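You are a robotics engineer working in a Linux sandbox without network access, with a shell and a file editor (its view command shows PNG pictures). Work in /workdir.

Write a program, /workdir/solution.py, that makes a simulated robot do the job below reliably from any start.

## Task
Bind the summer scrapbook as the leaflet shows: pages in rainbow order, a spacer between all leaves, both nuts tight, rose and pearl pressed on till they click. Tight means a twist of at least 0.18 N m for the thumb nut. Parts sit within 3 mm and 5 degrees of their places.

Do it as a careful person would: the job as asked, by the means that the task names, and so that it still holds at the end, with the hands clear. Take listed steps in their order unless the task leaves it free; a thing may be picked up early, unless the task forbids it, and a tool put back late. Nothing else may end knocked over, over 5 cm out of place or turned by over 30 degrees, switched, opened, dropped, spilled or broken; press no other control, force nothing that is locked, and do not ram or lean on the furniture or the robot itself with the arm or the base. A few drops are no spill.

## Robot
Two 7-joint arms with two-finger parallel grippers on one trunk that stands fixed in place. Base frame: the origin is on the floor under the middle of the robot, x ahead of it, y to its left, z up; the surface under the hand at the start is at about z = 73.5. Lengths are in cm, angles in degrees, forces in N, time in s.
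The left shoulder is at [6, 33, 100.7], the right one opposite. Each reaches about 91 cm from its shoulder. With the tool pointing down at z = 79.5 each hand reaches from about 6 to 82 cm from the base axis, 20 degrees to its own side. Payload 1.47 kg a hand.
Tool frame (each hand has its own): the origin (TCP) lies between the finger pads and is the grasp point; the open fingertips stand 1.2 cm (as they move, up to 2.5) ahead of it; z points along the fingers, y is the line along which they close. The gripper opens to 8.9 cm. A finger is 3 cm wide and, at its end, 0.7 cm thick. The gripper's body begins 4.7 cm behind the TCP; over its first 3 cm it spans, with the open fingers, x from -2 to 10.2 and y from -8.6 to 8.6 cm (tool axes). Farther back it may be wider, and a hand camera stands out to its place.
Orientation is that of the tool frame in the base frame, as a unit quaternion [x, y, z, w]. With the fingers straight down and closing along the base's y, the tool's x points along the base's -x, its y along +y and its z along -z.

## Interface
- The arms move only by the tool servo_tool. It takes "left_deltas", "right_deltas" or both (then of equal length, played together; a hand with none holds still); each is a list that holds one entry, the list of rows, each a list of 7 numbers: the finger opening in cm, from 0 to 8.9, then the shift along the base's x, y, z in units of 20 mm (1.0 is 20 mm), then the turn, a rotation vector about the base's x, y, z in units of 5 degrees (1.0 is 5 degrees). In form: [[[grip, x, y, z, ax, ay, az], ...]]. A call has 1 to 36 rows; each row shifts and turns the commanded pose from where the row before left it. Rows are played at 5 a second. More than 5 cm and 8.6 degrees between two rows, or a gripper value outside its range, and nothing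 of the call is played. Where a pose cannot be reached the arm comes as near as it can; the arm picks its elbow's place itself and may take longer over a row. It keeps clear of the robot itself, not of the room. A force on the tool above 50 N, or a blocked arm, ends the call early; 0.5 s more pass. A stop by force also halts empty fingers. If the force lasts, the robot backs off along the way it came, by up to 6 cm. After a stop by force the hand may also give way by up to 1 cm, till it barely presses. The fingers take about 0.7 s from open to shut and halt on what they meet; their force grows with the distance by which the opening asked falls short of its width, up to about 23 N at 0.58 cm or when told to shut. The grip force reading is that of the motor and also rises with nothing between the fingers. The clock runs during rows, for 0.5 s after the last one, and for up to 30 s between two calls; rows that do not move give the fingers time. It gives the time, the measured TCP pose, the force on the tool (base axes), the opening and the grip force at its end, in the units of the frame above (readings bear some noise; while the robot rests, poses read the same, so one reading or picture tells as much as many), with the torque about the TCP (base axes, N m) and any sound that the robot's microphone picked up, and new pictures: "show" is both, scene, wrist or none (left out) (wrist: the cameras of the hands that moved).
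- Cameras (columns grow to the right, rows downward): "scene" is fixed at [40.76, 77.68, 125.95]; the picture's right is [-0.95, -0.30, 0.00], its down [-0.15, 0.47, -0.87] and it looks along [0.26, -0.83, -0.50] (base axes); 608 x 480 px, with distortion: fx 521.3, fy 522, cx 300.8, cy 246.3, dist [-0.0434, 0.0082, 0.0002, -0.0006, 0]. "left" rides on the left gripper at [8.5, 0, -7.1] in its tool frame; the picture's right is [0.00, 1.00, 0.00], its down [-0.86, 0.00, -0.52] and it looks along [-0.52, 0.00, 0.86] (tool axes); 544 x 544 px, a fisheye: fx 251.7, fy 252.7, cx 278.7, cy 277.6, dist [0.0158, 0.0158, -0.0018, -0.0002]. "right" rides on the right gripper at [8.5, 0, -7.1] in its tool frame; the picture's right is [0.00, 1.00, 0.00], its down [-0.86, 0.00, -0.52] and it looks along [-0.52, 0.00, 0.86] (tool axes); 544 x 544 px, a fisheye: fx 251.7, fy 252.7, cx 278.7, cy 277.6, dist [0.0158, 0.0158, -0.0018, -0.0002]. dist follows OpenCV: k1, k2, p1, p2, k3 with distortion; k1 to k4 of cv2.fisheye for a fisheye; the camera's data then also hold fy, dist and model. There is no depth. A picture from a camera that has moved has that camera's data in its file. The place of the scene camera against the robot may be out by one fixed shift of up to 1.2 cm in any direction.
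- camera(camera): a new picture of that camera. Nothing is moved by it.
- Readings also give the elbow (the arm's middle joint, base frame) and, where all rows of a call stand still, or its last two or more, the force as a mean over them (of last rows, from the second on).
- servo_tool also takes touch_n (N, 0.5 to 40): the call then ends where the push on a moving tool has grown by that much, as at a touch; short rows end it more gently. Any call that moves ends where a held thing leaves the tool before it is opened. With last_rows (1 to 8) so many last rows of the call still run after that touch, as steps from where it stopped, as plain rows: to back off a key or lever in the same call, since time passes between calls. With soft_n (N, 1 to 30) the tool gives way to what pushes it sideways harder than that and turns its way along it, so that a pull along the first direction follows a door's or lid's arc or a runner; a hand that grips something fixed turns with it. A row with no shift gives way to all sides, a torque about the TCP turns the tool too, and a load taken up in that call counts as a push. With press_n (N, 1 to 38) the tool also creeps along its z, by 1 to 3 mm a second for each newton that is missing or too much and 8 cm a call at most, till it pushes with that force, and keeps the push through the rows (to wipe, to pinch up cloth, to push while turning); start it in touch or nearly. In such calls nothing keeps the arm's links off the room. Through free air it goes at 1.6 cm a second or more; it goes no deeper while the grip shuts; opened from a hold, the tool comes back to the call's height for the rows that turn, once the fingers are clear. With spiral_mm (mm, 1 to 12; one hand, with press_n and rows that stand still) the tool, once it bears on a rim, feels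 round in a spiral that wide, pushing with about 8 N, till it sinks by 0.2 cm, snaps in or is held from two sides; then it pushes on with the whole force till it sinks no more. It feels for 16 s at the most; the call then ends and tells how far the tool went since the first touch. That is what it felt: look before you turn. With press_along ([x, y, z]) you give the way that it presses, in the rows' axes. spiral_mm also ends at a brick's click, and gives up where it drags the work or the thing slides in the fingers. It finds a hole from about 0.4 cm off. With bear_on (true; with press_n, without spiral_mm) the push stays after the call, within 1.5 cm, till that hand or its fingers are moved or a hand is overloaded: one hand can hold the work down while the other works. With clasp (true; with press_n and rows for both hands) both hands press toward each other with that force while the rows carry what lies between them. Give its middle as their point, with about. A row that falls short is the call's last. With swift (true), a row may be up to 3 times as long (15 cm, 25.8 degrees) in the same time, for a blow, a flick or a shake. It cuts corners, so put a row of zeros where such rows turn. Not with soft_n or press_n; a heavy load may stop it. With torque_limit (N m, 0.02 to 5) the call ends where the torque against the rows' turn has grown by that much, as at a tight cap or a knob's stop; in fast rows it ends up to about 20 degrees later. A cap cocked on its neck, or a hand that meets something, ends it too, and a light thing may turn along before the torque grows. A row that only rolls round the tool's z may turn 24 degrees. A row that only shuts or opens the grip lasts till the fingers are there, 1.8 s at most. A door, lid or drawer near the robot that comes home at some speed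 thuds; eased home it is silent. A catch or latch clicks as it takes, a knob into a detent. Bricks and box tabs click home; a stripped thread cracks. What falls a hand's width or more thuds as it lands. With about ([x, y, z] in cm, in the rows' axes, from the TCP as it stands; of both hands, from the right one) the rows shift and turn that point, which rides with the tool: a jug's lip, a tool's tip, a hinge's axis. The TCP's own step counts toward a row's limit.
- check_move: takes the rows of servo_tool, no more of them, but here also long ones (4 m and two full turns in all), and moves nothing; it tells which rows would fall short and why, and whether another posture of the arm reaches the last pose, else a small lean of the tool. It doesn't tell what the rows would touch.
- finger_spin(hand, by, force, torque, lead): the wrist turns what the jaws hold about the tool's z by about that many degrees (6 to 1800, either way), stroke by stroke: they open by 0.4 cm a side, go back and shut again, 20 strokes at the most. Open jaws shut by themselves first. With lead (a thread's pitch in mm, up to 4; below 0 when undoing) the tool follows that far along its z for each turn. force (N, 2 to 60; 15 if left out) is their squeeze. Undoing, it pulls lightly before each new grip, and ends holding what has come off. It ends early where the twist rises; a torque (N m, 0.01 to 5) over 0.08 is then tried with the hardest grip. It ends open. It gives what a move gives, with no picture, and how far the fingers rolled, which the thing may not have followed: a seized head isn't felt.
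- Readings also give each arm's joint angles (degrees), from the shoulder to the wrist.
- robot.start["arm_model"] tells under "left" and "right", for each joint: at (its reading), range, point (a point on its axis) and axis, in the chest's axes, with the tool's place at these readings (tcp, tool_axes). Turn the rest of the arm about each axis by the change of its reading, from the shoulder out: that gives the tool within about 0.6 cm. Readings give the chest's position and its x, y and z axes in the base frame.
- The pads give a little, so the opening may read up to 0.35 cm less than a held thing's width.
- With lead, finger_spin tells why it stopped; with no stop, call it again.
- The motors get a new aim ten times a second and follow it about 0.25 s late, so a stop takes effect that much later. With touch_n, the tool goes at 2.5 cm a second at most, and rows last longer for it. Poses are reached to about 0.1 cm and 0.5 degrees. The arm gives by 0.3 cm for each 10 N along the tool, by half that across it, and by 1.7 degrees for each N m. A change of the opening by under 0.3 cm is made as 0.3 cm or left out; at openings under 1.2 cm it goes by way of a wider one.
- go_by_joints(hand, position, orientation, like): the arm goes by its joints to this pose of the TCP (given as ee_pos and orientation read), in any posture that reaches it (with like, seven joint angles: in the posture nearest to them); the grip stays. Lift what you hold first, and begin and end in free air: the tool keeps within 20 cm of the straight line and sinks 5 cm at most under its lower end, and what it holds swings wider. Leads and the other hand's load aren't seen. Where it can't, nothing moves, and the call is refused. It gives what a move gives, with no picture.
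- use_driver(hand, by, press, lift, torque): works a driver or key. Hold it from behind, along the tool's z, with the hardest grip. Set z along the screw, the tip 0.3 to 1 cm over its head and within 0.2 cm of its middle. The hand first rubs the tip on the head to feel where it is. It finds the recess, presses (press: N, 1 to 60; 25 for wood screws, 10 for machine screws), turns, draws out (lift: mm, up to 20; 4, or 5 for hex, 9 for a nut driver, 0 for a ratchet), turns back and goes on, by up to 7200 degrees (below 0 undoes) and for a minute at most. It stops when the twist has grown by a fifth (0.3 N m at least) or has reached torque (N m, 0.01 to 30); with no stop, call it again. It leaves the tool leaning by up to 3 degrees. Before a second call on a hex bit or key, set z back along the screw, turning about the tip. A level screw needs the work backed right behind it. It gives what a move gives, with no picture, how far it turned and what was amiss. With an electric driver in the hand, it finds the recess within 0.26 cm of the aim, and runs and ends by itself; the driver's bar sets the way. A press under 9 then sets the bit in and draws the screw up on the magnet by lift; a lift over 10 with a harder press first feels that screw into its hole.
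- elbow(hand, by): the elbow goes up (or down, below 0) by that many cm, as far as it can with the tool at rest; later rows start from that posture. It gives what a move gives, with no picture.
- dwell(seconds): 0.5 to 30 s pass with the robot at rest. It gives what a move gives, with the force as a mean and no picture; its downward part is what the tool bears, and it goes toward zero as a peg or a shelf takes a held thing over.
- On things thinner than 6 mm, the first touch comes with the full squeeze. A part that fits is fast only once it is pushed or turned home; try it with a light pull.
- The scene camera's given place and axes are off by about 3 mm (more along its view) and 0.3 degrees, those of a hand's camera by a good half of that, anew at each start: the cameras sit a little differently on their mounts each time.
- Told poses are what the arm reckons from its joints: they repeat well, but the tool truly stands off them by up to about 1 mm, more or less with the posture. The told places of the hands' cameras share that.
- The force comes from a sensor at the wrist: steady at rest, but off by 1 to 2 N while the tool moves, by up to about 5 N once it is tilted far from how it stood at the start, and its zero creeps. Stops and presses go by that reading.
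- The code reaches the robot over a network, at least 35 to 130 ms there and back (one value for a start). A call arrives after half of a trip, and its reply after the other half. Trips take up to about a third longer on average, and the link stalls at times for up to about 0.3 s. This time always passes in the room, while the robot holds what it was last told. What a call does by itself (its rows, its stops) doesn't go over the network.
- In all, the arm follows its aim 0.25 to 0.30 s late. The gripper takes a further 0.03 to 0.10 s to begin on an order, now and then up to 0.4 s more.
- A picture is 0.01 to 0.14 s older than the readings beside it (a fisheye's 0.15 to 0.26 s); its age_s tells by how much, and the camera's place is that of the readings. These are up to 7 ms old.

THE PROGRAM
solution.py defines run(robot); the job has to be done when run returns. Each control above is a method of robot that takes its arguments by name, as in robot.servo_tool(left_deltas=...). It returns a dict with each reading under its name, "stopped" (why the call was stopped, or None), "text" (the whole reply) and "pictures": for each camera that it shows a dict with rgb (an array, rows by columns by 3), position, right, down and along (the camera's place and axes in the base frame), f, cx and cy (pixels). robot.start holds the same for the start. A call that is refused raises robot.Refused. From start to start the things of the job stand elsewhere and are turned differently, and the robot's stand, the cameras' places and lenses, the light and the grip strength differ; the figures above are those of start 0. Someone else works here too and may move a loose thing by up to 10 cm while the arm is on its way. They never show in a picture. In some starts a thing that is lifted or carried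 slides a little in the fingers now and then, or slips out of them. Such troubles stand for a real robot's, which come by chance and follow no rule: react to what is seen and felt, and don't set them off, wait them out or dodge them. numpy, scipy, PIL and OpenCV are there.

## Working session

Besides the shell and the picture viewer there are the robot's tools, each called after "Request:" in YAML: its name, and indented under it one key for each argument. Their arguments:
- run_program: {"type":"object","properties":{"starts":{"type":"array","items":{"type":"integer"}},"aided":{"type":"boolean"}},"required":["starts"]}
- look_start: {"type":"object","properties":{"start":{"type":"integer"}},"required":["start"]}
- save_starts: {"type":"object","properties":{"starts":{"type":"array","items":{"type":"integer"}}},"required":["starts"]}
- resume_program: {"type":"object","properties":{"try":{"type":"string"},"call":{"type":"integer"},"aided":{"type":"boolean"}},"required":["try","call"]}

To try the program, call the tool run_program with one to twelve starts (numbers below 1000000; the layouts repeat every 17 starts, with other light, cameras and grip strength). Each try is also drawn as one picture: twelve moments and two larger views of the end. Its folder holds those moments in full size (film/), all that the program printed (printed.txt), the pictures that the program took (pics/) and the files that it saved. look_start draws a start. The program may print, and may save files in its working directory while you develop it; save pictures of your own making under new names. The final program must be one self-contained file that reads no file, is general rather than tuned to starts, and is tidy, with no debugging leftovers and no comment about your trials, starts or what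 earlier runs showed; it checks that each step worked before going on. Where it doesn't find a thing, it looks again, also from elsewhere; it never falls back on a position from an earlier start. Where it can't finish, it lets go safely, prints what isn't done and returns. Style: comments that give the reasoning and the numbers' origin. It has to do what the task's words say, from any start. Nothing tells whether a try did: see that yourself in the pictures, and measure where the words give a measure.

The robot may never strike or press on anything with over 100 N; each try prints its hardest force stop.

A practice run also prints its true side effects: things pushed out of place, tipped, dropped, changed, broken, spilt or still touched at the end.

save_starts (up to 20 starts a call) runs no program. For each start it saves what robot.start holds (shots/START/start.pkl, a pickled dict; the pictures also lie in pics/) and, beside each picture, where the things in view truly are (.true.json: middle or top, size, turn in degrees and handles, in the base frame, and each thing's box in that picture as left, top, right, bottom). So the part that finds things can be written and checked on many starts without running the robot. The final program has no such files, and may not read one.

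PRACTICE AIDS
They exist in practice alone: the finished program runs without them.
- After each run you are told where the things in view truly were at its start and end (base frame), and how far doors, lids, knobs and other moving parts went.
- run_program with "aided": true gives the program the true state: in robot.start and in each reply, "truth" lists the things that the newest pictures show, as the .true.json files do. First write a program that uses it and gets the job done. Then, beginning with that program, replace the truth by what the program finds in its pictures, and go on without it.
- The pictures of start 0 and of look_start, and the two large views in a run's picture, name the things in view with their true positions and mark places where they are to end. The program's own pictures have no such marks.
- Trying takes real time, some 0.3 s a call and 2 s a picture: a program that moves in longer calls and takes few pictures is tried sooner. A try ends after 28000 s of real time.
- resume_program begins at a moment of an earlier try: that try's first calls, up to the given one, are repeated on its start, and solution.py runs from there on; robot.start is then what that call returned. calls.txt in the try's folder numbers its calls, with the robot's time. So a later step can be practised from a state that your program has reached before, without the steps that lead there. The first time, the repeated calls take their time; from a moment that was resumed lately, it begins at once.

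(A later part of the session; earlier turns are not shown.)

```bash
cd /workdir/dev; wc -l src/*.py hooks.py rp.py; cat src/00* src/10_geometry.py src/15_gripper.py src/20_parts.py
```

```text
  103 src/10_geometry.py
   37 src/15_gripper.py
  175 src/20_parts.py
  263 src/30_vision.py
  113 src/40_arm.py
  146 src/50_bench.py
  163 src/60_hold.py
  111 src/70_bind.py
    8 src/85_run.py
   82 hooks.py
   37 rp.py
 1238 total
import contextlib
import copy
import itertools

import cv2
import numpy as np
from scipy.spatial.transform import Rotation

# ---------------------------------------------------------------------------
# Geometry. Poses are 4 x 4 matrices; lengths are in cm, angles in degrees.
# ---------------------------------------------------------------------------

UP = np.array([0.0, 0.0, 1.0])


def norm(v):
    return float(np.linalg.norm(v))


def unit(v):
    v = np.asarray(v, float)
    return v / (np.linalg.norm(v, axis=-1, keepdims=True) + 1e-12)


def turn(vector):
    """The rotation matrix of a rotation vector."""
    return Rotation.from_rotvec(np.asarray(vector, float), degrees=True).as_matrix()


def turn_vector(matrix):
    return Rotation.from_matrix(matrix).as_rotvec(degrees=True)


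def turn_between(a, b):
    """The shortest rotation vector that takes direction a to direction b."""
    axis = np.cross(a, b)
    return unit(axis) * np.degrees(np.arctan2(norm(axis), np.dot(a, b)))


def pose(position=(0, 0, 0), axes=np.eye(3)):
    result = np.eye(4)
    result[:3, :3], result[:3, 3] = axes, position
    return result


def inverse(frame):
    return pose(-frame[:3, :3].T @ frame[:3, 3], frame[:3, :3].T)


def apply(frame, points):
    return np.asarray(points, float) @ frame[:3, :3].T + frame[:3, 3]


def shifted(frame, shift):
    return pose(frame[:3, 3] + shift, frame[:3, :3])


def at_height(frame, z):
    return shifted(frame, UP * (z - frame[2, 3]))


def nudged(frame, step):
    """The frame shifted by step[:3] and turned about its own origin by step[3:6]."""
    return pose(frame[:3, 3] + step[:3], turn(step[3:6]) @ frame[:3, :3])


def difference(a, b):
    """The step that nudges frame a to frame b."""
    return np.append(b[:3, 3] - a[:3, 3], turn_vector(b[:3, :3] @ a[:3, :3].T))


def tilt_of(frame):
    return float(np.degrees(np.arccos(np.clip(frame[2, 2], -1, 1))))


def levelled(frame):
    return pose(frame[:3, 3], turn(turn_between(frame[:3, 2], UP)) @ frame[:3, :3])


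def yaw_of(frame):
    return float(np.degrees(np.arctan2(frame[1, 0], frame[0, 0])))


def wrapped(angle):
    return (angle + 180) % 360 - 180


def apart(a, b):
    """The distance between two frames as seen from above."""
    return norm(a[:2, 3] - b[:2, 3])


def circle(count):
    angle = np.arange(count) * 2 * np.pi / count
    return np.stack([np.cos(angle), np.sin(angle), 0 * angle], 1)


def box_points(xs, ys, zs, step):
    """A grid of points that fills a box, its corners included."""
    spans = [np.linspace(a, b, int(np.ceil(abs(b - a) / step)) + 1) for a, b in (xs, ys, zs)]
    return np.stack(np.meshgrid(*spans), -1).reshape(-1, 3)


# ---------------------------------------------------------------------------
# The gripper. Its heading is the compass direction of the tool's x, the camera's side.
# ---------------------------------------------------------------------------

WIDEST = 8.9
FINGER_HALF_WIDTH = 1.5
# Boxes (x, y, z ranges in the tool's frame) round the wrist and round the camera on its stalk.
WRIST_BOXES = [((-2, 2.1), (-8.6, 8.6), (-14, -4.7)), ((2, 10.5), (-3, 3), (-14, -4.7))]


def finger_reach(gap):
    """How far the fingertips stand ahead of the TCP: they swing on 5.5 cm links."""
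    return np.sqrt(5.5 ** 2 - ((gap - 1.75) / 2) ** 2) - 3.0


def gripper_boxes(gap):
    """Boxes round the palm and round each finger's tip, shank and links."""
    tip, half = finger_reach(gap), gap / 2
    boxes = [((-2, 2.1), (-9, 9), (-5.2, -4.6))]
    for side in (-1, 1):
        boxes += [((-1.6, 1.6), sorted((side * (half - 0.1), side * (half + 1.0))), (tip - 2, tip + 0.1)),
                  ((-1.6, 1.6), sorted((side * (half - 0.1), side * (half + 1.7))), (tip - 4, tip - 1.4)),
                  ((-1.9, 1.9), sorted((side * (half - 0.1), side * (half + 4.5))), (-5, tip - 3.8))]
    return boxes


def facing(heading, lean=0.0):
    """Tool axes with the fingers down, their tips leaning toward the heading."""
    return turn(UP * heading) @ turn([0, -lean, 0]) @ np.diag([1.0, -1.0, -1.0])


def attitude(tool):
    """The tool's lean (a level rotation vector, x and y) and its heading."""
    lean = turn_between(-UP, tool[:3, 2])
    return np.array([lean[0], lean[1], yaw_of(turn(-lean) @ tool[:3, :3])])


# ---------------------------------------------------------------------------
# The kit. Sizes were measured on the parts with the hand cameras.
# ---------------------------------------------------------------------------

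POST_SPAN = 6.0      # between the two posts, and between the holes of every flat part
HOLE_RADIUS = 0.32
POST_RADIUS = 0.26
POST_HEIGHT = 7.05   # over the back cover's face
THREAD_LENGTH = 1.2  # the thinner end of a post; the shaft under it makes a ledge
TABLE_Z = 73.5       # as given; heights are measured from here on
MAT_THICKNESS = 0.9
MAT_EDGE = 13.0      # from the book's middle line to the mat's far edge
TIP_CLEARANCE = 0.08  # of the fingertips over whatever lies under the faces that they hold

# Colours as (ln R/G, ln B/G) against the grey mat, which cancels light and colour cast; then how
# much each varies in strength (with gloss and shade) and in hue.
PAINTS = {
    "red": (0.79, -0.06, 0.25, 0.085), "orange": (0.42, -0.54, 0.22, 0.075),
    "yellow": (0.13, -0.61, 0.20, 0.075), "green": (-0.36, -0.50, 0.20, 0.075),
    "blue": (-0.24, 0.29, 0.14, 0.06), "violet": (0.21, 0.32, 0.14, 0.06),
    "teal": (-0.21, -0.05, 0.095, 0.05), "tan": (0.25, -0.33, 0.085, 0.06),
    "brass": (0.19, -0.76, 0.25, 0.085), "rose": (0.46, 0.13, 0.17, 0.10),
    "pearl": (0.035, -0.11, 0.075, 0.045), "white": (0.05, -0.05, 0.055, 0.04),
}


def likeness(tint, paint):
    """How well tints (two colour ratios and the brightness against the mat) suit a paint, 0 to 1."""
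    *target, strength, hue = PAINTS[paint]
    along, miss = unit(target), tint[..., :2] - target
    like = np.exp(-0.5 * ((miss @ along / strength) ** 2 + (miss @ [-along[1], along[0]] / hue) ** 2))
    if paint in ("white", "pearl"):
        like = like * np.clip((tint[..., 2] - 0.1) / 0.25, 0, 1)
    return like


def rectangle_edges(xs, ys, z, spare):
    """Points and outward normals along a rectangle, leaving out `spare` at the corners."""
    points, normals = [], []
    for end, sign in ((0, -1), (1, 1)):
        along_y = box_points((xs[end],) * 2, (ys[0] + spare, ys[1] - spare), (z, z), 0.25)
        along_x = box_points((xs[0] + spare, xs[1] - spare), (ys[end],) * 2, (z, z), 0.25)
        points += [along_y, along_x]
        normals += [np.tile([sign, 0.0, 0.0], (len(along_y), 1)), np.tile([0.0, sign, 0.0], (len(along_x), 1))]
    return np.vstack(points), np.vstack(normals)


class Flat:
    """A strip or a leaf. Its origin lies on its upper face midway between the holes, x runs
    through the holes and y points to the spine. A leaf bears a raised block (photo or title)."""

    spreads = (1, 1, 1, 3, 3, 5)

    def __init__(self, name, paint, width, ys, thickness, block=None, corner=0.25):
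        self.name, self.paint, self.thickness, self.block = name, paint, thickness, block
        self.xs, self.ys = (-width / 2, width / 2), ys
        self.zs = (-thickness, block[2] if block else 0.0)
        self.middle = np.array([0.0, np.mean(ys), 0.0])
        self.radius = norm([width / 2, (ys[1] - ys[0]) / 2])
        self.yaws = np.arange(0, 360 if block else 180, 5)
        rim = circle(20)
        self.rims = [(*rectangle_edges(self.xs, ys, 0, corner), thickness, paint)]
        self.halo = self.rims[0][0] + 0.6 * self.rims[0][1]
        self.rims += [(rim * HOLE_RADIUS + [x, 0, 0], -rim, 0.0, paint) for x in (-POST_SPAN / 2, POST_SPAN / 2)]
        if block:
            self.rims.append((*rectangle_edges(*block, 0.25), block[2], "white"))
        face = box_points((0.3 - width / 2, width / 2 - 0.3), (ys[0] + 0.3, ys[1] - 0.3), (0, 0), 0.5)
        bare = np.hypot(abs(face[:, 0]) - POST_SPAN / 2, face[:, 1]) > 0.6
        if block:
            bare &= ((abs(face[:, 0] - np.mean(block[0])) > np.ptp(block[0]) / 2 + 0.5)
                     | (abs(face[:, 1] - np.mean(block[1])) > np.ptp(block[1]) / 2 + 0.5))
        self.face = face[bare]
        # Where it can be held: (lowest place of the fingertips, heading of the tool, width).
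        # A leaf is wider than the jaws open, so it is held by its block.
        if block:
            spot = (np.mean(block[0]), np.mean(block[1]), TIP_CLEARANCE)
            self.holds = [(spot, heading, np.ptp(block[heading % 180 == 0])) for heading in (0, 90, 180, 270)]
        else:
            # The rounded fingertips ride over a strip unless they reach to its underside.
            self.holds = [((0, 0, -0.62), heading, np.ptp(ys)) for heading in (0, 180)]

    def on_posts(self):
        """The same part without its holes, which the posts hide."""
        part = copy.copy(self)
        part.rims = self.rims[:1] + self.rims[3:]
        return part

    def outlines(self, eye):
        """The edges as seen from `eye`: points, tangents, outward normals, visible wall, paint."""
        for points, normals, wall, paint in self.rims:
            facing = np.sum((eye - points) * normals, 1) > 0
            yield points, np.cross(UP, normals), normals, wall * facing, paint


def silhouette(points, eye, step):
    """The outline of a convex cloud as seen from `eye`: points, tangents and outward normals."""
    ahead = unit(points.mean(0) - eye)
    across = unit(np.cross(ahead, [0.83, 0.55, 0.09]))
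    rays = points - eye
    flat = np.stack([rays @ across, rays @ np.cross(ahead, across)], 1) / (rays @ ahead)[:, None]
    order = cv2.convexHull((flat * 1000).astype(np.float32), returnPoints=False)[:, 0]
    order = np.append(order, order[0])
    lengths = np.linalg.norm(np.diff(flat[order], axis=0), axis=1) * norm(points.mean(0) - eye)
    run = np.append(0, np.cumsum(lengths))
    stops = np.arange(0, run[-1], step)

    def along(s):
        return np.stack([np.interp(s % run[-1], run, points[order, i]) for i in range(3)], 1)

    outline = along(stops)
    tangents = unit(along(stops + step / 2) - along(stops - step / 2))
    normals = unit(np.cross(tangents, outline - eye))
    normals *= np.sign(np.sum(normals * (outline - points.mean(0)), 1))[:, None]
    return outline, tangents, normals


class Round:
    """A nut or an ornament, given by rings (radius, height). Its origin is the middle of its foot."""

    block = None
    yaws = (0,)
    spreads = (1, 1, 0.5, 0.1, 0.1, 0.01)

    def __init__(self, name, paint, rings, bore=0.0):
        self.name, self.paint, self.bore = name, paint, bore
        self.radius = max(r for r, _ in rings)
        self.xs = self.ys = (-self.radius, self.radius)
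        self.zs = (0.0, rings[-1][1])
        self.middle = UP * self.zs[1] / 2
        self.cloud = np.vstack([circle(48) * r + UP * z for r, z in rings])
        self.face = np.vstack([circle(12) * self.radius * k for k in (0.4, 0.7)]) + UP * 0.75 * self.zs[1]
        self.halo = circle(24) * (self.radius + 0.6) + self.middle
        self.holds = [((0, 0, 0.2), heading, 2 * self.radius) for heading in range(0, 360, 15)]

    def outlines(self, eye):
        points, tangents, normals = silhouette(self.cloud, eye, 0.12)
        yield points, tangents, normals, np.zeros(len(points)), self.paint
        if self.bore:
            rim = circle(20)
            yield rim * self.bore + UP * self.zs[int(eye[2] > 0)], np.cross(UP, rim), -rim, np.zeros(20), self.paint


class Posts:
    """What shows of the two posts over a stack that is `covered` high, in the back cover's frame."""

    def __init__(self, covered):
        self.covered = covered
        self.middle = UP * (covered + POST_HEIGHT) / 2
        rings = ((POST_RADIUS, covered - 1), (POST_RADIUS, POST_HEIGHT - 0.08), (POST_RADIUS - 0.07, POST_HEIGHT))
        self.cloud = np.vstack([circle(32) * r + UP * z for r, z in rings])

    def outlines(self, eye):
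        for x in (-POST_SPAN / 2, POST_SPAN / 2):
            points, tangents, normals = silhouette(self.cloud + [x, 0, 0], eye, 0.05)
            shows = points[:, 2] > self.covered + 0.2
            yield points[shows], tangents[shows], normals[shows], np.zeros(shows.sum()), "brass"


PHOTO = ((-2.6, 2.6), (-10.4, -3.4), 0.6)
BACK = Flat("back cover", "teal", 10.4, (-12.2, 1.2), 0.3, PHOTO).on_posts()
FRONT = Flat("front cover", "teal", 10.4, (-12.2, 1.2), 0.3, ((0.4, 4.0), (-10.3, -4.0), 0.6))
PAGES = [Flat(paint + " page", paint, 9.8, (-11.5, 0.9), 0.2, PHOTO)
         for paint in ("red", "orange", "yellow", "green", "blue", "violet")]
SPACER = Flat("spacer", "tan", 9.2, (-0.8, 0.8), 0.6, corner=0.15)
BAR = Flat("binding bar", "brass", 9.2, (-0.8, 0.8), 0.4, corner=0.5)
NUT = Round("thumb nut", "brass", ((1.26, 0), (1.26, 1.4)), bore=0.27)
ROSE = Round("rose", "rose", ((1.2, 0), (1.2, 1.45), (0.7, 1.75)))
PEARL = Round("pearl", "pearl", ((1.2, 0), (1.2, 0.9), (1.05, 1.2), (0.65, 1.42), (0.05, 1.5)))
PEG = Round("peg", "brass", ((0.25, 0), (0.25, 1.0)))
PEG_PLACES = {ROSE: (-2.8, -5.07, 0), PEARL: (-2.8, -9.47, 0)}  # on the front cover

# The leaflet's order, from the back cover up.
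LAYERS = [part for leaf in PAGES + [FRONT] for part in (SPACER, leaf)] + [BAR]

cat: 'src/00*': No such file or directory
```

```bash
cd /workdir/dev; cat src/30_vision.py
```

```text
# ---------------------------------------------------------------------------
# Seeing: a template search finds a part, a fit of its edges gives its pose.
# ---------------------------------------------------------------------------

def tint_of(rgb):
    level = np.log(rgb + 4.0)
    return np.stack([level[..., 0] - level[..., 1], level[..., 2] - level[..., 1], level.mean(-1)], -1)


def sample(image, pixels):
    """The image at pixel positions given as an array of shape (rows, columns, 2)."""
    pixels = pixels.astype(np.float32)
    return cv2.remap(image, pixels[..., 0], pixels[..., 1], cv2.INTER_LINEAR)


class View:
    """A picture of a hand camera. `mount` corrects the camera's told place."""

    def __init__(self, picture, tool, gap, mount, grey=None):
        self.lens = picture
        axes = np.array([picture["right"], picture["down"], picture["along"]], float).T
        self.told = pose(picture["position"], Rotation.from_matrix(axes).as_matrix())
        self.camera, self.tool = self.told @ mount, tool
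        self.rgb = cv2.GaussianBlur(np.asarray(picture["rgb"], np.float32), (0, 0), 0.6)
        self.clear = self._clear_pixels(gap)
        self.grey = self._mat_tint(grey)

    def _clear_pixels(self, gap):
        """1 where the picture shows neither the lens's rim nor the gripper."""
        clear = np.zeros(self.rgb.shape[:2], np.uint8)
        cv2.circle(clear, (int(self.lens["cx"]), int(self.lens["cy"])), int(1.1 * self.lens["f"]), 1, -1)
        for box in gripper_boxes(gap):
            pixels = self.project(apply(self.tool, box_points(*box, 2.0)))
            cv2.fillConvexPoly(clear, cv2.convexHull(pixels.astype(np.int32)), 0)
        return clear.astype(np.float32)

    def _mat_tint(self, grey):
        """The mat's tint. A camera keeps its colour cast, but its exposure changes."""
        tints = tint_of(self.rgb[::3, ::3][self.clear[::3, ::3] > 0])
        if grey is None:
            grey = np.zeros(2)
            for width in (0.14, 0.08, 0.05, 0.04):
                grey = np.median(tints[np.linalg.norm(tints[:, :2] - grey, axis=1) < width, :2], 0)
        near = np.linalg.norm(tints[:, :2] - grey, axis=1) < 0.04
        # With no mat in sight, the wood stands in for it; it is about a third lighter.
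        return np.append(grey, np.median(tints[near, 2]) if near.mean() > 0.08 else np.median(tints[:, 2]) - 0.3)

    def from_tool(self):
        """The same picture with the tool's frame as the world, to measure a held thing."""
        view = copy.copy(self)
        view.camera, view.tool = inverse(self.tool) @ self.camera, np.eye(4)
        return view

    def project(self, points, camera=None):
        x, y, z = np.moveaxis(apply(inverse(self.camera if camera is None else camera), points), -1, 0)
        off_axis = np.hypot(x, y) + 1e-9
        angle = np.minimum(np.arctan2(off_axis, z), 1.7)
        k, square = self.lens["dist"], angle ** 2
        scale = angle * (1 + square * (k[0] + square * (k[1] + square * (k[2] + square * k[3])))) / off_axis
        return np.stack([self.lens["cx"] + self.lens["f"] * x * scale,
                         self.lens["cy"] + self.lens["fy"] * y * scale], -1)

    def tints(self, pixels):
        return tint_of(sample(self.rgb, pixels)) - self.grey

    def shows(self, pixels):
        return sample(self.clear, pixels) > 0.99


class Edges:
    """Where a shape's edges lie in a view, each sought up to `reach` cm from where `frame` puts it."""

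    STEP = 0.5  # pixels between the samples across an edge

    def __init__(self, view, shape, frame, reach):
        eye = apply(inverse(frame), view.camera[:3, 3])
        span = max(2.5, reach * view.lens["f"] / norm(eye - shape.middle))
        # A block's white border has a second edge 3 mm inside, so it serves only for the fine fit.
        found = [self._seek(view, frame, span, *outline) for outline in shape.outlines(eye)
                 if len(outline[0]) and (reach < 0.13 or outline[-1] != "white")]
        self.view, self.rim = view, np.repeat(np.arange(len(found)), [len(f[0]) for f in found])
        self.points, self.pixels, self.normals, self.weights, self.seen = (np.concatenate(f) for f in zip(*found))

    def _seek(self, view, frame, span, points, tangents, outward, wall, paint):
        pixels = view.project(apply(frame, points))
        along = unit(view.project(apply(frame, points + 0.02 * tangents)) - pixels)
        normals = np.stack([along[:, 1], -along[:, 0]], 1)
        normals *= np.sign(np.sum(normals * (view.project(apply(frame, points + 0.02 * outward)) - pixels), 1))[:, None]
        count = int(span / self.STEP) + 4
        offsets = np.arange(-count, count + 1) * self.STEP
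        lines = pixels[:, None] + offsets[None, :, None] * normals[:, None]
        colour = sum(sample(view.rgb, lines + k * along[:, None]) for k in (-1, 0, 1)) / 3
        # The pages are patterned in their own colour at two thirds of its strength.
        tints = tint_of(colour) - view.grey
        like = np.maximum(likeness(tints, paint), likeness(1.5 * tints, paint))
        slope = np.linalg.norm(colour[:, 4:] - colour[:, :-4], axis=2) / np.exp(view.grey[2])
        before, here, after = slope[:, 1:-3], slope[:, 2:-2], slope[:, 3:-1]
        inside, outside = like[:, :-8], like[:, 8:]
        offsets = offsets[4:-4]
        # The true edge is a peak of the slope with the part's paint on its inner side only.
        merit = (np.sqrt(here) * (0.15 + inside) * np.clip(0.5 + inside - outside, 0.3, 1)
                 * np.exp(-0.7 * (offsets / span) ** 2) * ((here >= before) & (here > after) & (here > 0.06)))
        rows, best = np.arange(len(points)), merit.argmax(1)
        a, b, c = before[rows, best], here[rows, best], after[rows, best]
        place = offsets[best] + self.STEP * np.clip(0.5 * (a - c) / np.minimum(a - 2 * b + c, -1e-9), -1, 1)
        # A wall that shows beside an edge blurs into it, so such an edge counts for less.
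        blur = abs(np.sum((view.project(apply(frame, points - wall[:, None] * UP)) - pixels) * normals, 1))
        seen = view.shows(lines[:, [count - 4, count + 4]]).all(1)
        pixels = pixels + place[:, None] * normals
        usable = seen & (merit[rows, best] > 0) & view.shows(pixels[:, None])[:, 0]
        return points, pixels, normals, usable * np.minimum(1, b / 0.2) / (1 + np.minimum(blur, 2.5)), seen

    def misses(self, frame, camera=None):
        """By how many pixels each found edge lies outside the shape's."""
        return np.sum((self.pixels - self.view.project(apply(frame, self.points), camera)) * self.normals, 1)


def solve(misses, weights, start, spreads, width):
    """Robust Gauss-Newton. Misses far over `width` pixels are outliers; `spreads` is how far
    each unknown is expected to lie from zero."""
    x = np.array(start, float)
    for _ in range(3):
        miss = misses(x)
        slopes = np.stack([(misses(x + step) - miss) / 1e-3 for step in 1e-3 * np.eye(len(x))], 1)
        trust = weights ** 2 / (1 + (miss / width) ** 2) ** 2
        x -= np.linalg.solve(slopes.T @ (slopes * trust[:, None]) + np.diag(spreads ** -2.0),
                             slopes.T @ (trust * miss) + x / spreads ** 2)
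    return x


class Sighting:
    """A shape's pose fitted to its edges in some views, starting from `frame`. `spreads` says how
    far it may shift (x, y, z) and turn (about x, y, z); `reach` how far off the guess may be."""

    def __init__(self, shape, frame, views, spreads, reach=0.6):
        centre = pose(shape.middle)

        def moved(x):
            return nudged(frame @ centre, x) @ inverse(centre)

        # The seventh unknown is how many pixels blur and glare have grown the shape all round.
        x, spreads = np.zeros(7), np.append(spreads, 0.15)
        for share, width in ((1, 8), (0.7, 4), (0.4, 2), (0.2, 1.2), (0.1, 1)):
            edges = [Edges(view, shape, moved(x), share * reach) for view in views]
            weights = np.concatenate([e.weights for e in edges])

            def misses(x):
                return np.concatenate([e.misses(moved(x)) for e in edges]) - x[6]

            x = solve(misses, weights, x, spreads, width)
        seen, rim = np.concatenate([e.seen for e in edges]), np.concatenate([e.rim for e in edges])
        fits = (weights > 0) & (abs(misses(x)) < 1.3)
        self.shape, self.frame = shape, moved(x)
        self.middle = apply(self.frame, shape.middle)
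        self.in_view = seen.mean()
        self.support = fits.sum() / max(seen.sum(), 1)
        self.weakest = min((fits[seen & (rim == i)].mean() for i in set(rim) if seen[rim == i].mean() > 0.5), default=0)


def paint_share(paint, points, view):
    """How many of the points show that paint, 0 to 1."""
    pixels = view.project(points)[:, None]
    shown = view.shows(pixels)
    return float(likeness(view.tints(pixels), paint)[shown].mean()) if shown.any() else 0.0


def recognise(shape, guess, view):
    """The sighting of a part that lies about at `guess`, or None if it is not there."""
    sighting = Sighting(shape, guess, [view], shape.spreads)
    inside, outside = (paint_share(shape.paint, apply(sighting.frame, p), view) for p in (shape.face, shape.halo))
    sighting.merit = sighting.support * (inside - outside)
    if sighting.in_view > 0.5 and sighting.support > 0.6 and sighting.weakest > 0.4 and sighting.merit > 0.22:
        return sighting
    return None


def is_mat(tints):
    return (np.linalg.norm(tints[..., :2], axis=-1) < 0.07) & (tints[..., 2] < 0.28)


class TopView:
    """A view laid flat on the level plane at height z; rows run along x, columns along y."""

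    def __init__(self, view, centre, half, z, cell=0.2):
        self.cell, self.z, self.corner = cell, z, np.asarray(centre[:2]) - half
        steps = np.arange(int(2 * half / cell) + 1) * cell
        x, y = np.meshgrid(self.corner[0] + steps, self.corner[1] + steps, indexing="ij")
        self.points = np.stack([x, y, np.full_like(x, z)], -1)
        pixels = view.project(self.points)
        self.rgb, self.shown = sample(view.rgb, pixels), view.shows(pixels)
        self.tints = tint_of(self.rgb) - view.grey
        self.rgb = self.rgb / np.float32(np.exp(view.grey[2]))

    def edge_field(self):
        """Each edge's direction as a doubled angle, so that light to dark equals dark to light."""
        gx, gy = (cv2.Sobel(self.rgb, cv2.CV_32F, *order) / 8 for order in ((0, 1), (1, 0)))
        field = np.stack([(gx * gx - gy * gy).sum(2), (2 * gx * gy).sum(2)], -1)
        field /= (gx * gx + gy * gy).sum(2)[..., None] + 0.1 ** 2
        inner = cv2.erode(self.shown.astype(np.uint8), np.ones((3, 3), np.uint8))
        return cv2.GaussianBlur(field * inner[..., None], (0, 0), 0.8)


def likely_poses(shape, view, centre, half, z, count):
    """Level poses, with the middle at height z near `centre`, whose paint and outline suit the view."""
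    top = TopView(view, centre, half + shape.radius + 0.4, z)
    like = (likeness(top.tints, shape.paint) * top.shown).astype(np.float32)
    if (like > 0.4).sum() < len(shape.face):
        return []
    layers = [like, *np.moveaxis(top.edge_field(), -1, 0).copy()]
    rims = list(shape.outlines(shape.middle + 100 * UP))
    rim, outward = (np.vstack([r[i] for r in rims]) for i in (0, 2))
    size = int(shape.radius / top.cell) + 4

    def stamp(points, values, axes):
        cells = np.rint((points - shape.middle) @ axes.T / top.cell).astype(int) + size
        kernel = np.zeros((2 * size + 1,) * 2, np.float32)
        np.add.at(kernel, (cells[:, 0], cells[:, 1]), values / len(points))
        return kernel

    scores = []
    for yaw in shape.yaws:
        axes = turn(UP * yaw)
        nx, ny, _ = (outward @ axes.T).T
        kernels = (stamp(shape.face, 1.0, axes) - stamp(shape.halo, 0.6, axes),
                   stamp(rim, nx * nx - ny * ny, axes), stamp(rim, 2 * nx * ny, axes))
        paint, *lines = (cv2.filter2D(layer, -1, kernel, borderType=cv2.BORDER_CONSTANT)
                         for layer, kernel in zip(layers, kernels))
        scores.append(np.maximum(paint, 0) * (0.15 + np.maximum(sum(lines), 0)))
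    score, which = np.max(scores, 0), np.argmax(scores, 0)
    score[(abs(top.points[..., :2] - centre[:2]) > half).any(-1)] = 0
    poses = []
    while len(poses) < count and score.max() > 0.05:
        cell = np.unravel_index(score.argmax(), score.shape)
        frame = pose(top.points[cell], turn(UP * shape.yaws[which[cell]])) @ pose(-shape.middle)
        poses.append(frame)
        x, y, _ = np.moveaxis(apply(inverse(frame), top.points), -1, 0)
        score[(abs(x) < shape.xs[1] + 0.4) & (y > shape.ys[0] - 0.4) & (y < shape.ys[1] + 0.4)] = 0
    return poses


def camera_mount(sightings, views):
    """The correction of a camera's told place under which all views agree on where the parts lie."""
    x = np.zeros(7 + 6 * len(sightings))
    # The mount is said to be off by about 2 mm and 0.2 degrees.
    spreads = np.array([0.2] * 6 + [0.15] + [2, 2, 2, 5, 5, 5] * len(sightings))

    def frames(x):
        return [nudged(s.frame, step) for s, step in zip(sightings, x[7:].reshape(-1, 6))]

    for reach, width in ((0.6, 8), (0.4, 4), (0.25, 2), (0.1, 1), (0.1, 1)):
        for view in views:
            view.camera = view.told @ nudged(np.eye(4), x)
        edges = [[Edges(view, s.shape, frame, reach) for view in views] for s, frame in zip(sightings, frames(x))]

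        def misses(x):
            mount = nudged(np.eye(4), x)
            return np.concatenate([e.misses(frame, e.view.told @ mount)
                                   for row, frame in zip(edges, frames(x)) for e in row]) - x[6]

        x = solve(misses, np.concatenate([e.weights for row in edges for e in row]), x, spreads, width)
    return nudged(np.eye(4), x)
```

```bash
cd /workdir/dev; cat src/40_arm.py src/50_bench.py
```

```text
# ---------------------------------------------------------------------------
# Moving one arm.
# ---------------------------------------------------------------------------

class Setback(Exception):
    """A step went wrong in a way that another attempt may put right."""


def path(start, end, step):
    """Poses from start to end, at most `step` cm and 8 degrees apart. The heading never passes
    through 180 degrees, where the wrist's last joint has its stop."""
    first, change = attitude(start), attitude(end) - attitude(start)
    shift = end[:3, 3] - start[:3, 3]
    count = int(np.ceil(max(norm(shift) / step, norm(change) / 7.5, 1) - 1e-6))
    poses = []
    for share in np.arange(1, count + 1) / count:
        x, y, heading = first + share * change
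        poses.append(pose(start[:3, 3] + share * shift, turn([x, y, 0]) @ facing(heading)))
    return poses


class Arm:
    """Rows add to the pose last commanded, so the arm keeps that pose as its `aim`."""

    def __init__(self, robot, side):
        self.robot, self.side, self.reply = robot, side, robot.start
        self.sign = 1 if side == "left" else -1
        self.shoulder = np.add(robot.start["chest position"], robot.start["arm_model"][side]["point"][0])
        self.home = pose([40, 52 * self.sign, TABLE_Z + 26], facing(0))
        self.aim, self.opening = self.tool, min(self.gap, WIDEST)
        self.mount, self.grey, self.parked = np.eye(4), None, False

    @property
    def tool(self):
        return pose(self.reading("ee_pos"), Rotation.from_quat(self.reading("orientation")).as_matrix())

    @property
    def gap(self):
        return self.reading("finger_gap")

    def reading(self, name):
        return self.reply[f"{self.side}_{name}"]

    def bearing(self, point):
        return float(np.degrees(np.arctan2(point[1] - self.shoulder[1], point[0] - self.shoulder[0])))

    def spare_reach(self, tool):
        """How much farther the arm could stretch. From the arm's model: the wrist lies 24.7 cm
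        behind the TCP and 7.6 cm beside the tool's axis, at most 64.9 cm from the shoulder."""
        stretch = tool[:3, 3] - 24.7 * tool[:3, 2] - self.shoulder
        along = stretch @ tool[:3, 2]
        return 64.9 - np.hypot(along, norm(stretch - along * tool[:3, 2]) - 7.6)

    def wrist_turn(self, tool):
        """How far the wrist's last joint is from the middle of its range."""
        return abs(yaw_of(tool) - self.bearing(tool[:3, 3]))

    def call(self, control, **arguments):
        """A control that leaves the tool wherever it ends."""
        self.reply = getattr(self.robot, control)(hand=self.side, **arguments)
        self.aim = self.tool

    def park(self):
        """Out of the other arm's way, and in the posture that has every joint near mid-range."""
        self.call("go_by_joints", position=self.home[:3, 3].tolist(), like=[0, 0, 0, 120, 0, 60, 0],
                  orientation=Rotation.from_matrix(self.home[:3, :3]).as_quat().tolist())
        self.parked = True

    def follow(self, poses, **options):
        """Plays one row for each pose. Gives the reason if the robot stopped early."""
        self.parked = False
        for first in range(0, len(poses), 36):
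            rows = []
            for target in poses[first:first + 36]:
                rows.append([float(self.opening), *((target[:3, 3] - self.aim[:3, 3]) / 2).tolist(),
                             *(turn_vector(target[:3, :3] @ self.aim[:3, :3].T) / 5).tolist()])
                self.aim = target
            self.reply = self.robot.servo_tool(**{self.side + "_deltas": [rows]}, **options)
            if self.reply["stopped"] or "press_n" in options or norm(self.tool[:3, 3] - self.aim[:3, 3]) > 0.5:
                self.aim = self.tool
            if self.reply["stopped"]:
                return self.reply["stopped"]
        return None

    def way(self, targets, step):
        return [p for start, end in zip([self.aim, *targets], targets) for p in path(start, end, step)]

    def move(self, *targets, step=3.0):
        """Through free air. The two still rows let the arm settle before a picture is taken."""
        stopped = self.follow(self.way(targets, step) + [targets[-1]] * 2)
        if stopped:
            raise Setback(f"the {self.side} hand was stopped: {stopped}")
        # Part of the miss is chance and part is a lasting offset, which this takes out by degrees.
        self.aim = nudged(self.aim, 0.5 * difference(self.aim, self.tool))

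    def feel(self, target, step=0.1):
        """Toward the target until the tool touches something; 3 N lies just over the sensor's noise."""
        stopped = self.follow(self.way([target], step), touch_n=3)
        if stopped and "left the tool" in stopped:
            raise Setback(f"the part slipped out of the {self.side} hand")
        return bool(stopped)

    def grip(self, opening):
        self.opening = float(np.clip(opening, 0, WIDEST))
        self.follow([self.aim] * 2)

    def look(self):
        picture = self.robot.camera(camera=self.side)["pictures"][self.side]
        view = View(picture, self.tool, self.gap, self.mount, self.grey)
        self.grey = view.grey[:2]
        return view


# ---------------------------------------------------------------------------
# The bench: where things lie, and how to get a hand over them.
# ---------------------------------------------------------------------------

# Fingertips travel at this height: 2.5 cm over the posts, the tallest thing on the mat.
TRAVEL_Z = TABLE_Z + MAT_THICKNESS + BACK.thickness + POST_HEIGHT + 2.5
CAMERA_PLACE = (8.5, 0, -7.1)  # in the tool's frame, as given


def raised(tool):
    """The same pose at travelling height."""
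    return at_height(tool, TRAVEL_Z + 2.5)


class Bench:
    """Both arms, and what they know of the parts and of the book."""

    def __init__(self, robot):
        self.arms = [Arm(robot, "left"), Arm(robot, "right")]
        self.overview, self.leads, self.last_held = [], {}, {}
        self.hold = None
        self.book, self.height = None, 0.0  # the back cover's frame; the height of the stack on it

    def go_over(self, arm, tool, step=4.5):
        """Up, then across. Only one arm at a time is over the mat."""
        for other in self.arms:
            if other is not arm:
                self.send_home(other)
        lifts = [raised(arm.aim)] if arm.aim[2, 3] < raised(arm.aim)[2, 3] - 0.3 else []
        arm.move(*lifts, tool, step=step)

    def send_home(self, arm):
        if not arm.parked:
            arm.move(at_height(arm.aim, max(arm.aim[2, 3], raised(arm.aim)[2, 3])), arm.home, step=4.5)
            arm.park()

    def nearest_arm(self, point):
        return min(self.arms, key=lambda arm: norm(arm.shoulder - point))

    def arm_for(self, point):
        """The arm that is over the mat already, or else the nearer one."""
        return next((arm for arm in self.arms if not arm.parked), self.nearest_arm(point))

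    def survey(self, shift=(0, 0)):
        """Pictures from 30 cm up, in a row along the mat, which has the book near its middle."""
        middle = 0.0 if self.book is None else apply(self.book, BACK.middle)[1]
        self.overview, self.leads = [], {}
        for y in middle + shift[1] + np.array([38, 13, -13, -38]):
            station = np.array([62 + shift[0], y, TABLE_Z + 24])
            arm = self.nearest_arm(station)
            arm.opening = WIDEST
            self.go_over(arm, self.within_reach(arm, pose(station, facing(0))))
            self.overview.append(arm.look())

    @staticmethod
    def within_reach(arm, tool):
        while arm.spare_reach(tool) < 1:
            tool = shifted(tool, 0.5 * unit((arm.shoulder - tool[:3, 3]) * [1, 1, 0]))
        return tool

    def in_book(self, sighting):
        """Whether this is one of the parts that are bound already."""
        if self.book is None or sighting.shape is BACK:
            return False
        x, y, z = apply(inverse(self.book), sighting.frame[:3, 3])
        if sighting.shape is NUT:
            return np.hypot(abs(x) - POST_SPAN / 2, y) < 1.5
        return np.hypot(x, y) < 0.6 and z < self.height + 0.15

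    def spot(self, shape, view, centre, half, levels=(1.0,)):
        """The loose parts of a kind in a view, tried at these heights over the mat."""
        found = []
        for level in levels:
            for guess in likely_poses(shape, view, centre, half, TABLE_Z + MAT_THICKNESS + level, 2 if shape.block else 6):
                sighting = recognise(shape, guess, view)
                if sighting and not self.in_book(sighting):
                    found.append(sighting)
        return found

    def lost(self, shape, point):
        """Notes where a part left the hand, so that it is sought there before others of its kind."""
        self.leads[shape], self.last_held[shape] = [], point

    def lead(self, shape):
        """Where the overview shows such a part; it looks anew, also from elsewhere, if nowhere."""
        for shift in (None, (0, 0), (-8, -12), (4, 12)):
            if shift:
                self.survey(shift)
            if shape not in self.leads:
                self.leads[shape] = self.read_overview(shape, (1.0, 0.0, 2.5, 4.0, 5.5) if shift else (1.0,))
            if self.leads[shape]:
                return self.leads[shape][0]
        raise Setback(f"no {shape.name} is to be seen")

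    def read_overview(self, shape, levels):
        found = [s for view in self.overview for s in self.spot(shape, view, view.camera[:3, 3] - [3, 0, 0], 23, levels)]
        leads = []
        # Look-alikes, such as the rails under the pages, reach less than half of a real part's merit.
        for sighting in sorted(found, key=lambda s: -s.merit):
            if all(apart(sighting.frame, s.frame) > 1.5 and sighting.merit > 0.55 * s.merit for s in leads):
                leads.append(sighting)
        if shape in (SPACER, NUT):
            start = self.last_held.pop(shape, self.arms[0].home[:3, 3])
            leads.sort(key=lambda s: norm(s.middle - start))
        return leads

    def look_down(self, arm, point):
        """A picture from straight over a point, as nearly as the arm's reach allows."""
        axes = facing(np.clip(arm.bearing(point), -30, 30))
        arm.opening = WIDEST
        self.go_over(arm, self.within_reach(arm, raised(pose(point - axes @ CAMERA_PLACE, axes))))
        return arm.look()

    def inspect(self, arm, lead):
        """A close look at a part. If somebody has moved it, it lies within 10 cm."""
        for _ in range(3):
            view = self.look_down(arm, lead.middle)
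            sighting = recognise(lead.shape, lead.frame, view)
            if sighting and not self.in_book(sighting):
                return sighting, view
            nearby = self.spot(lead.shape, view, lead.middle, 12, (1.0, 0.0))
            if not nearby:
                break
            lead = min(nearby, key=lambda s: norm(s.middle - lead.middle))
        raise Setback(f"the {lead.shape.name} is not where it was seen")

    def calibrate(self, arm):
        """Finds how the camera really sits, by viewing the nearest pages with the hand turned and leaned."""
        pages = [self.lead(page) for page in PAGES]
        anchor = min(pages, key=lambda s: norm(s.middle - arm.shoulder * [1, 0.6, 1])).middle
        views = []
        for heading, lean in ((-100, 0), (0, 0), (0, 30), (100, 25), (100, 0)):
            self.go_over(arm, shifted(raised(pose(anchor, facing(heading, lean))), 2 * UP))
            views.append(arm.look())
        arm.mount = camera_mount([s for s in pages if norm(s.middle - anchor) < 18], views)

    def get_ready(self):
        for arm in self.arms:
            arm.park()
        self.survey()
        for arm in self.arms[::-1]:
            self.calibrate(arm)
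        back = self.lead(BACK)
        self.book = levelled(self.inspect(self.nearest_arm(back.middle), back)[0].frame)
```

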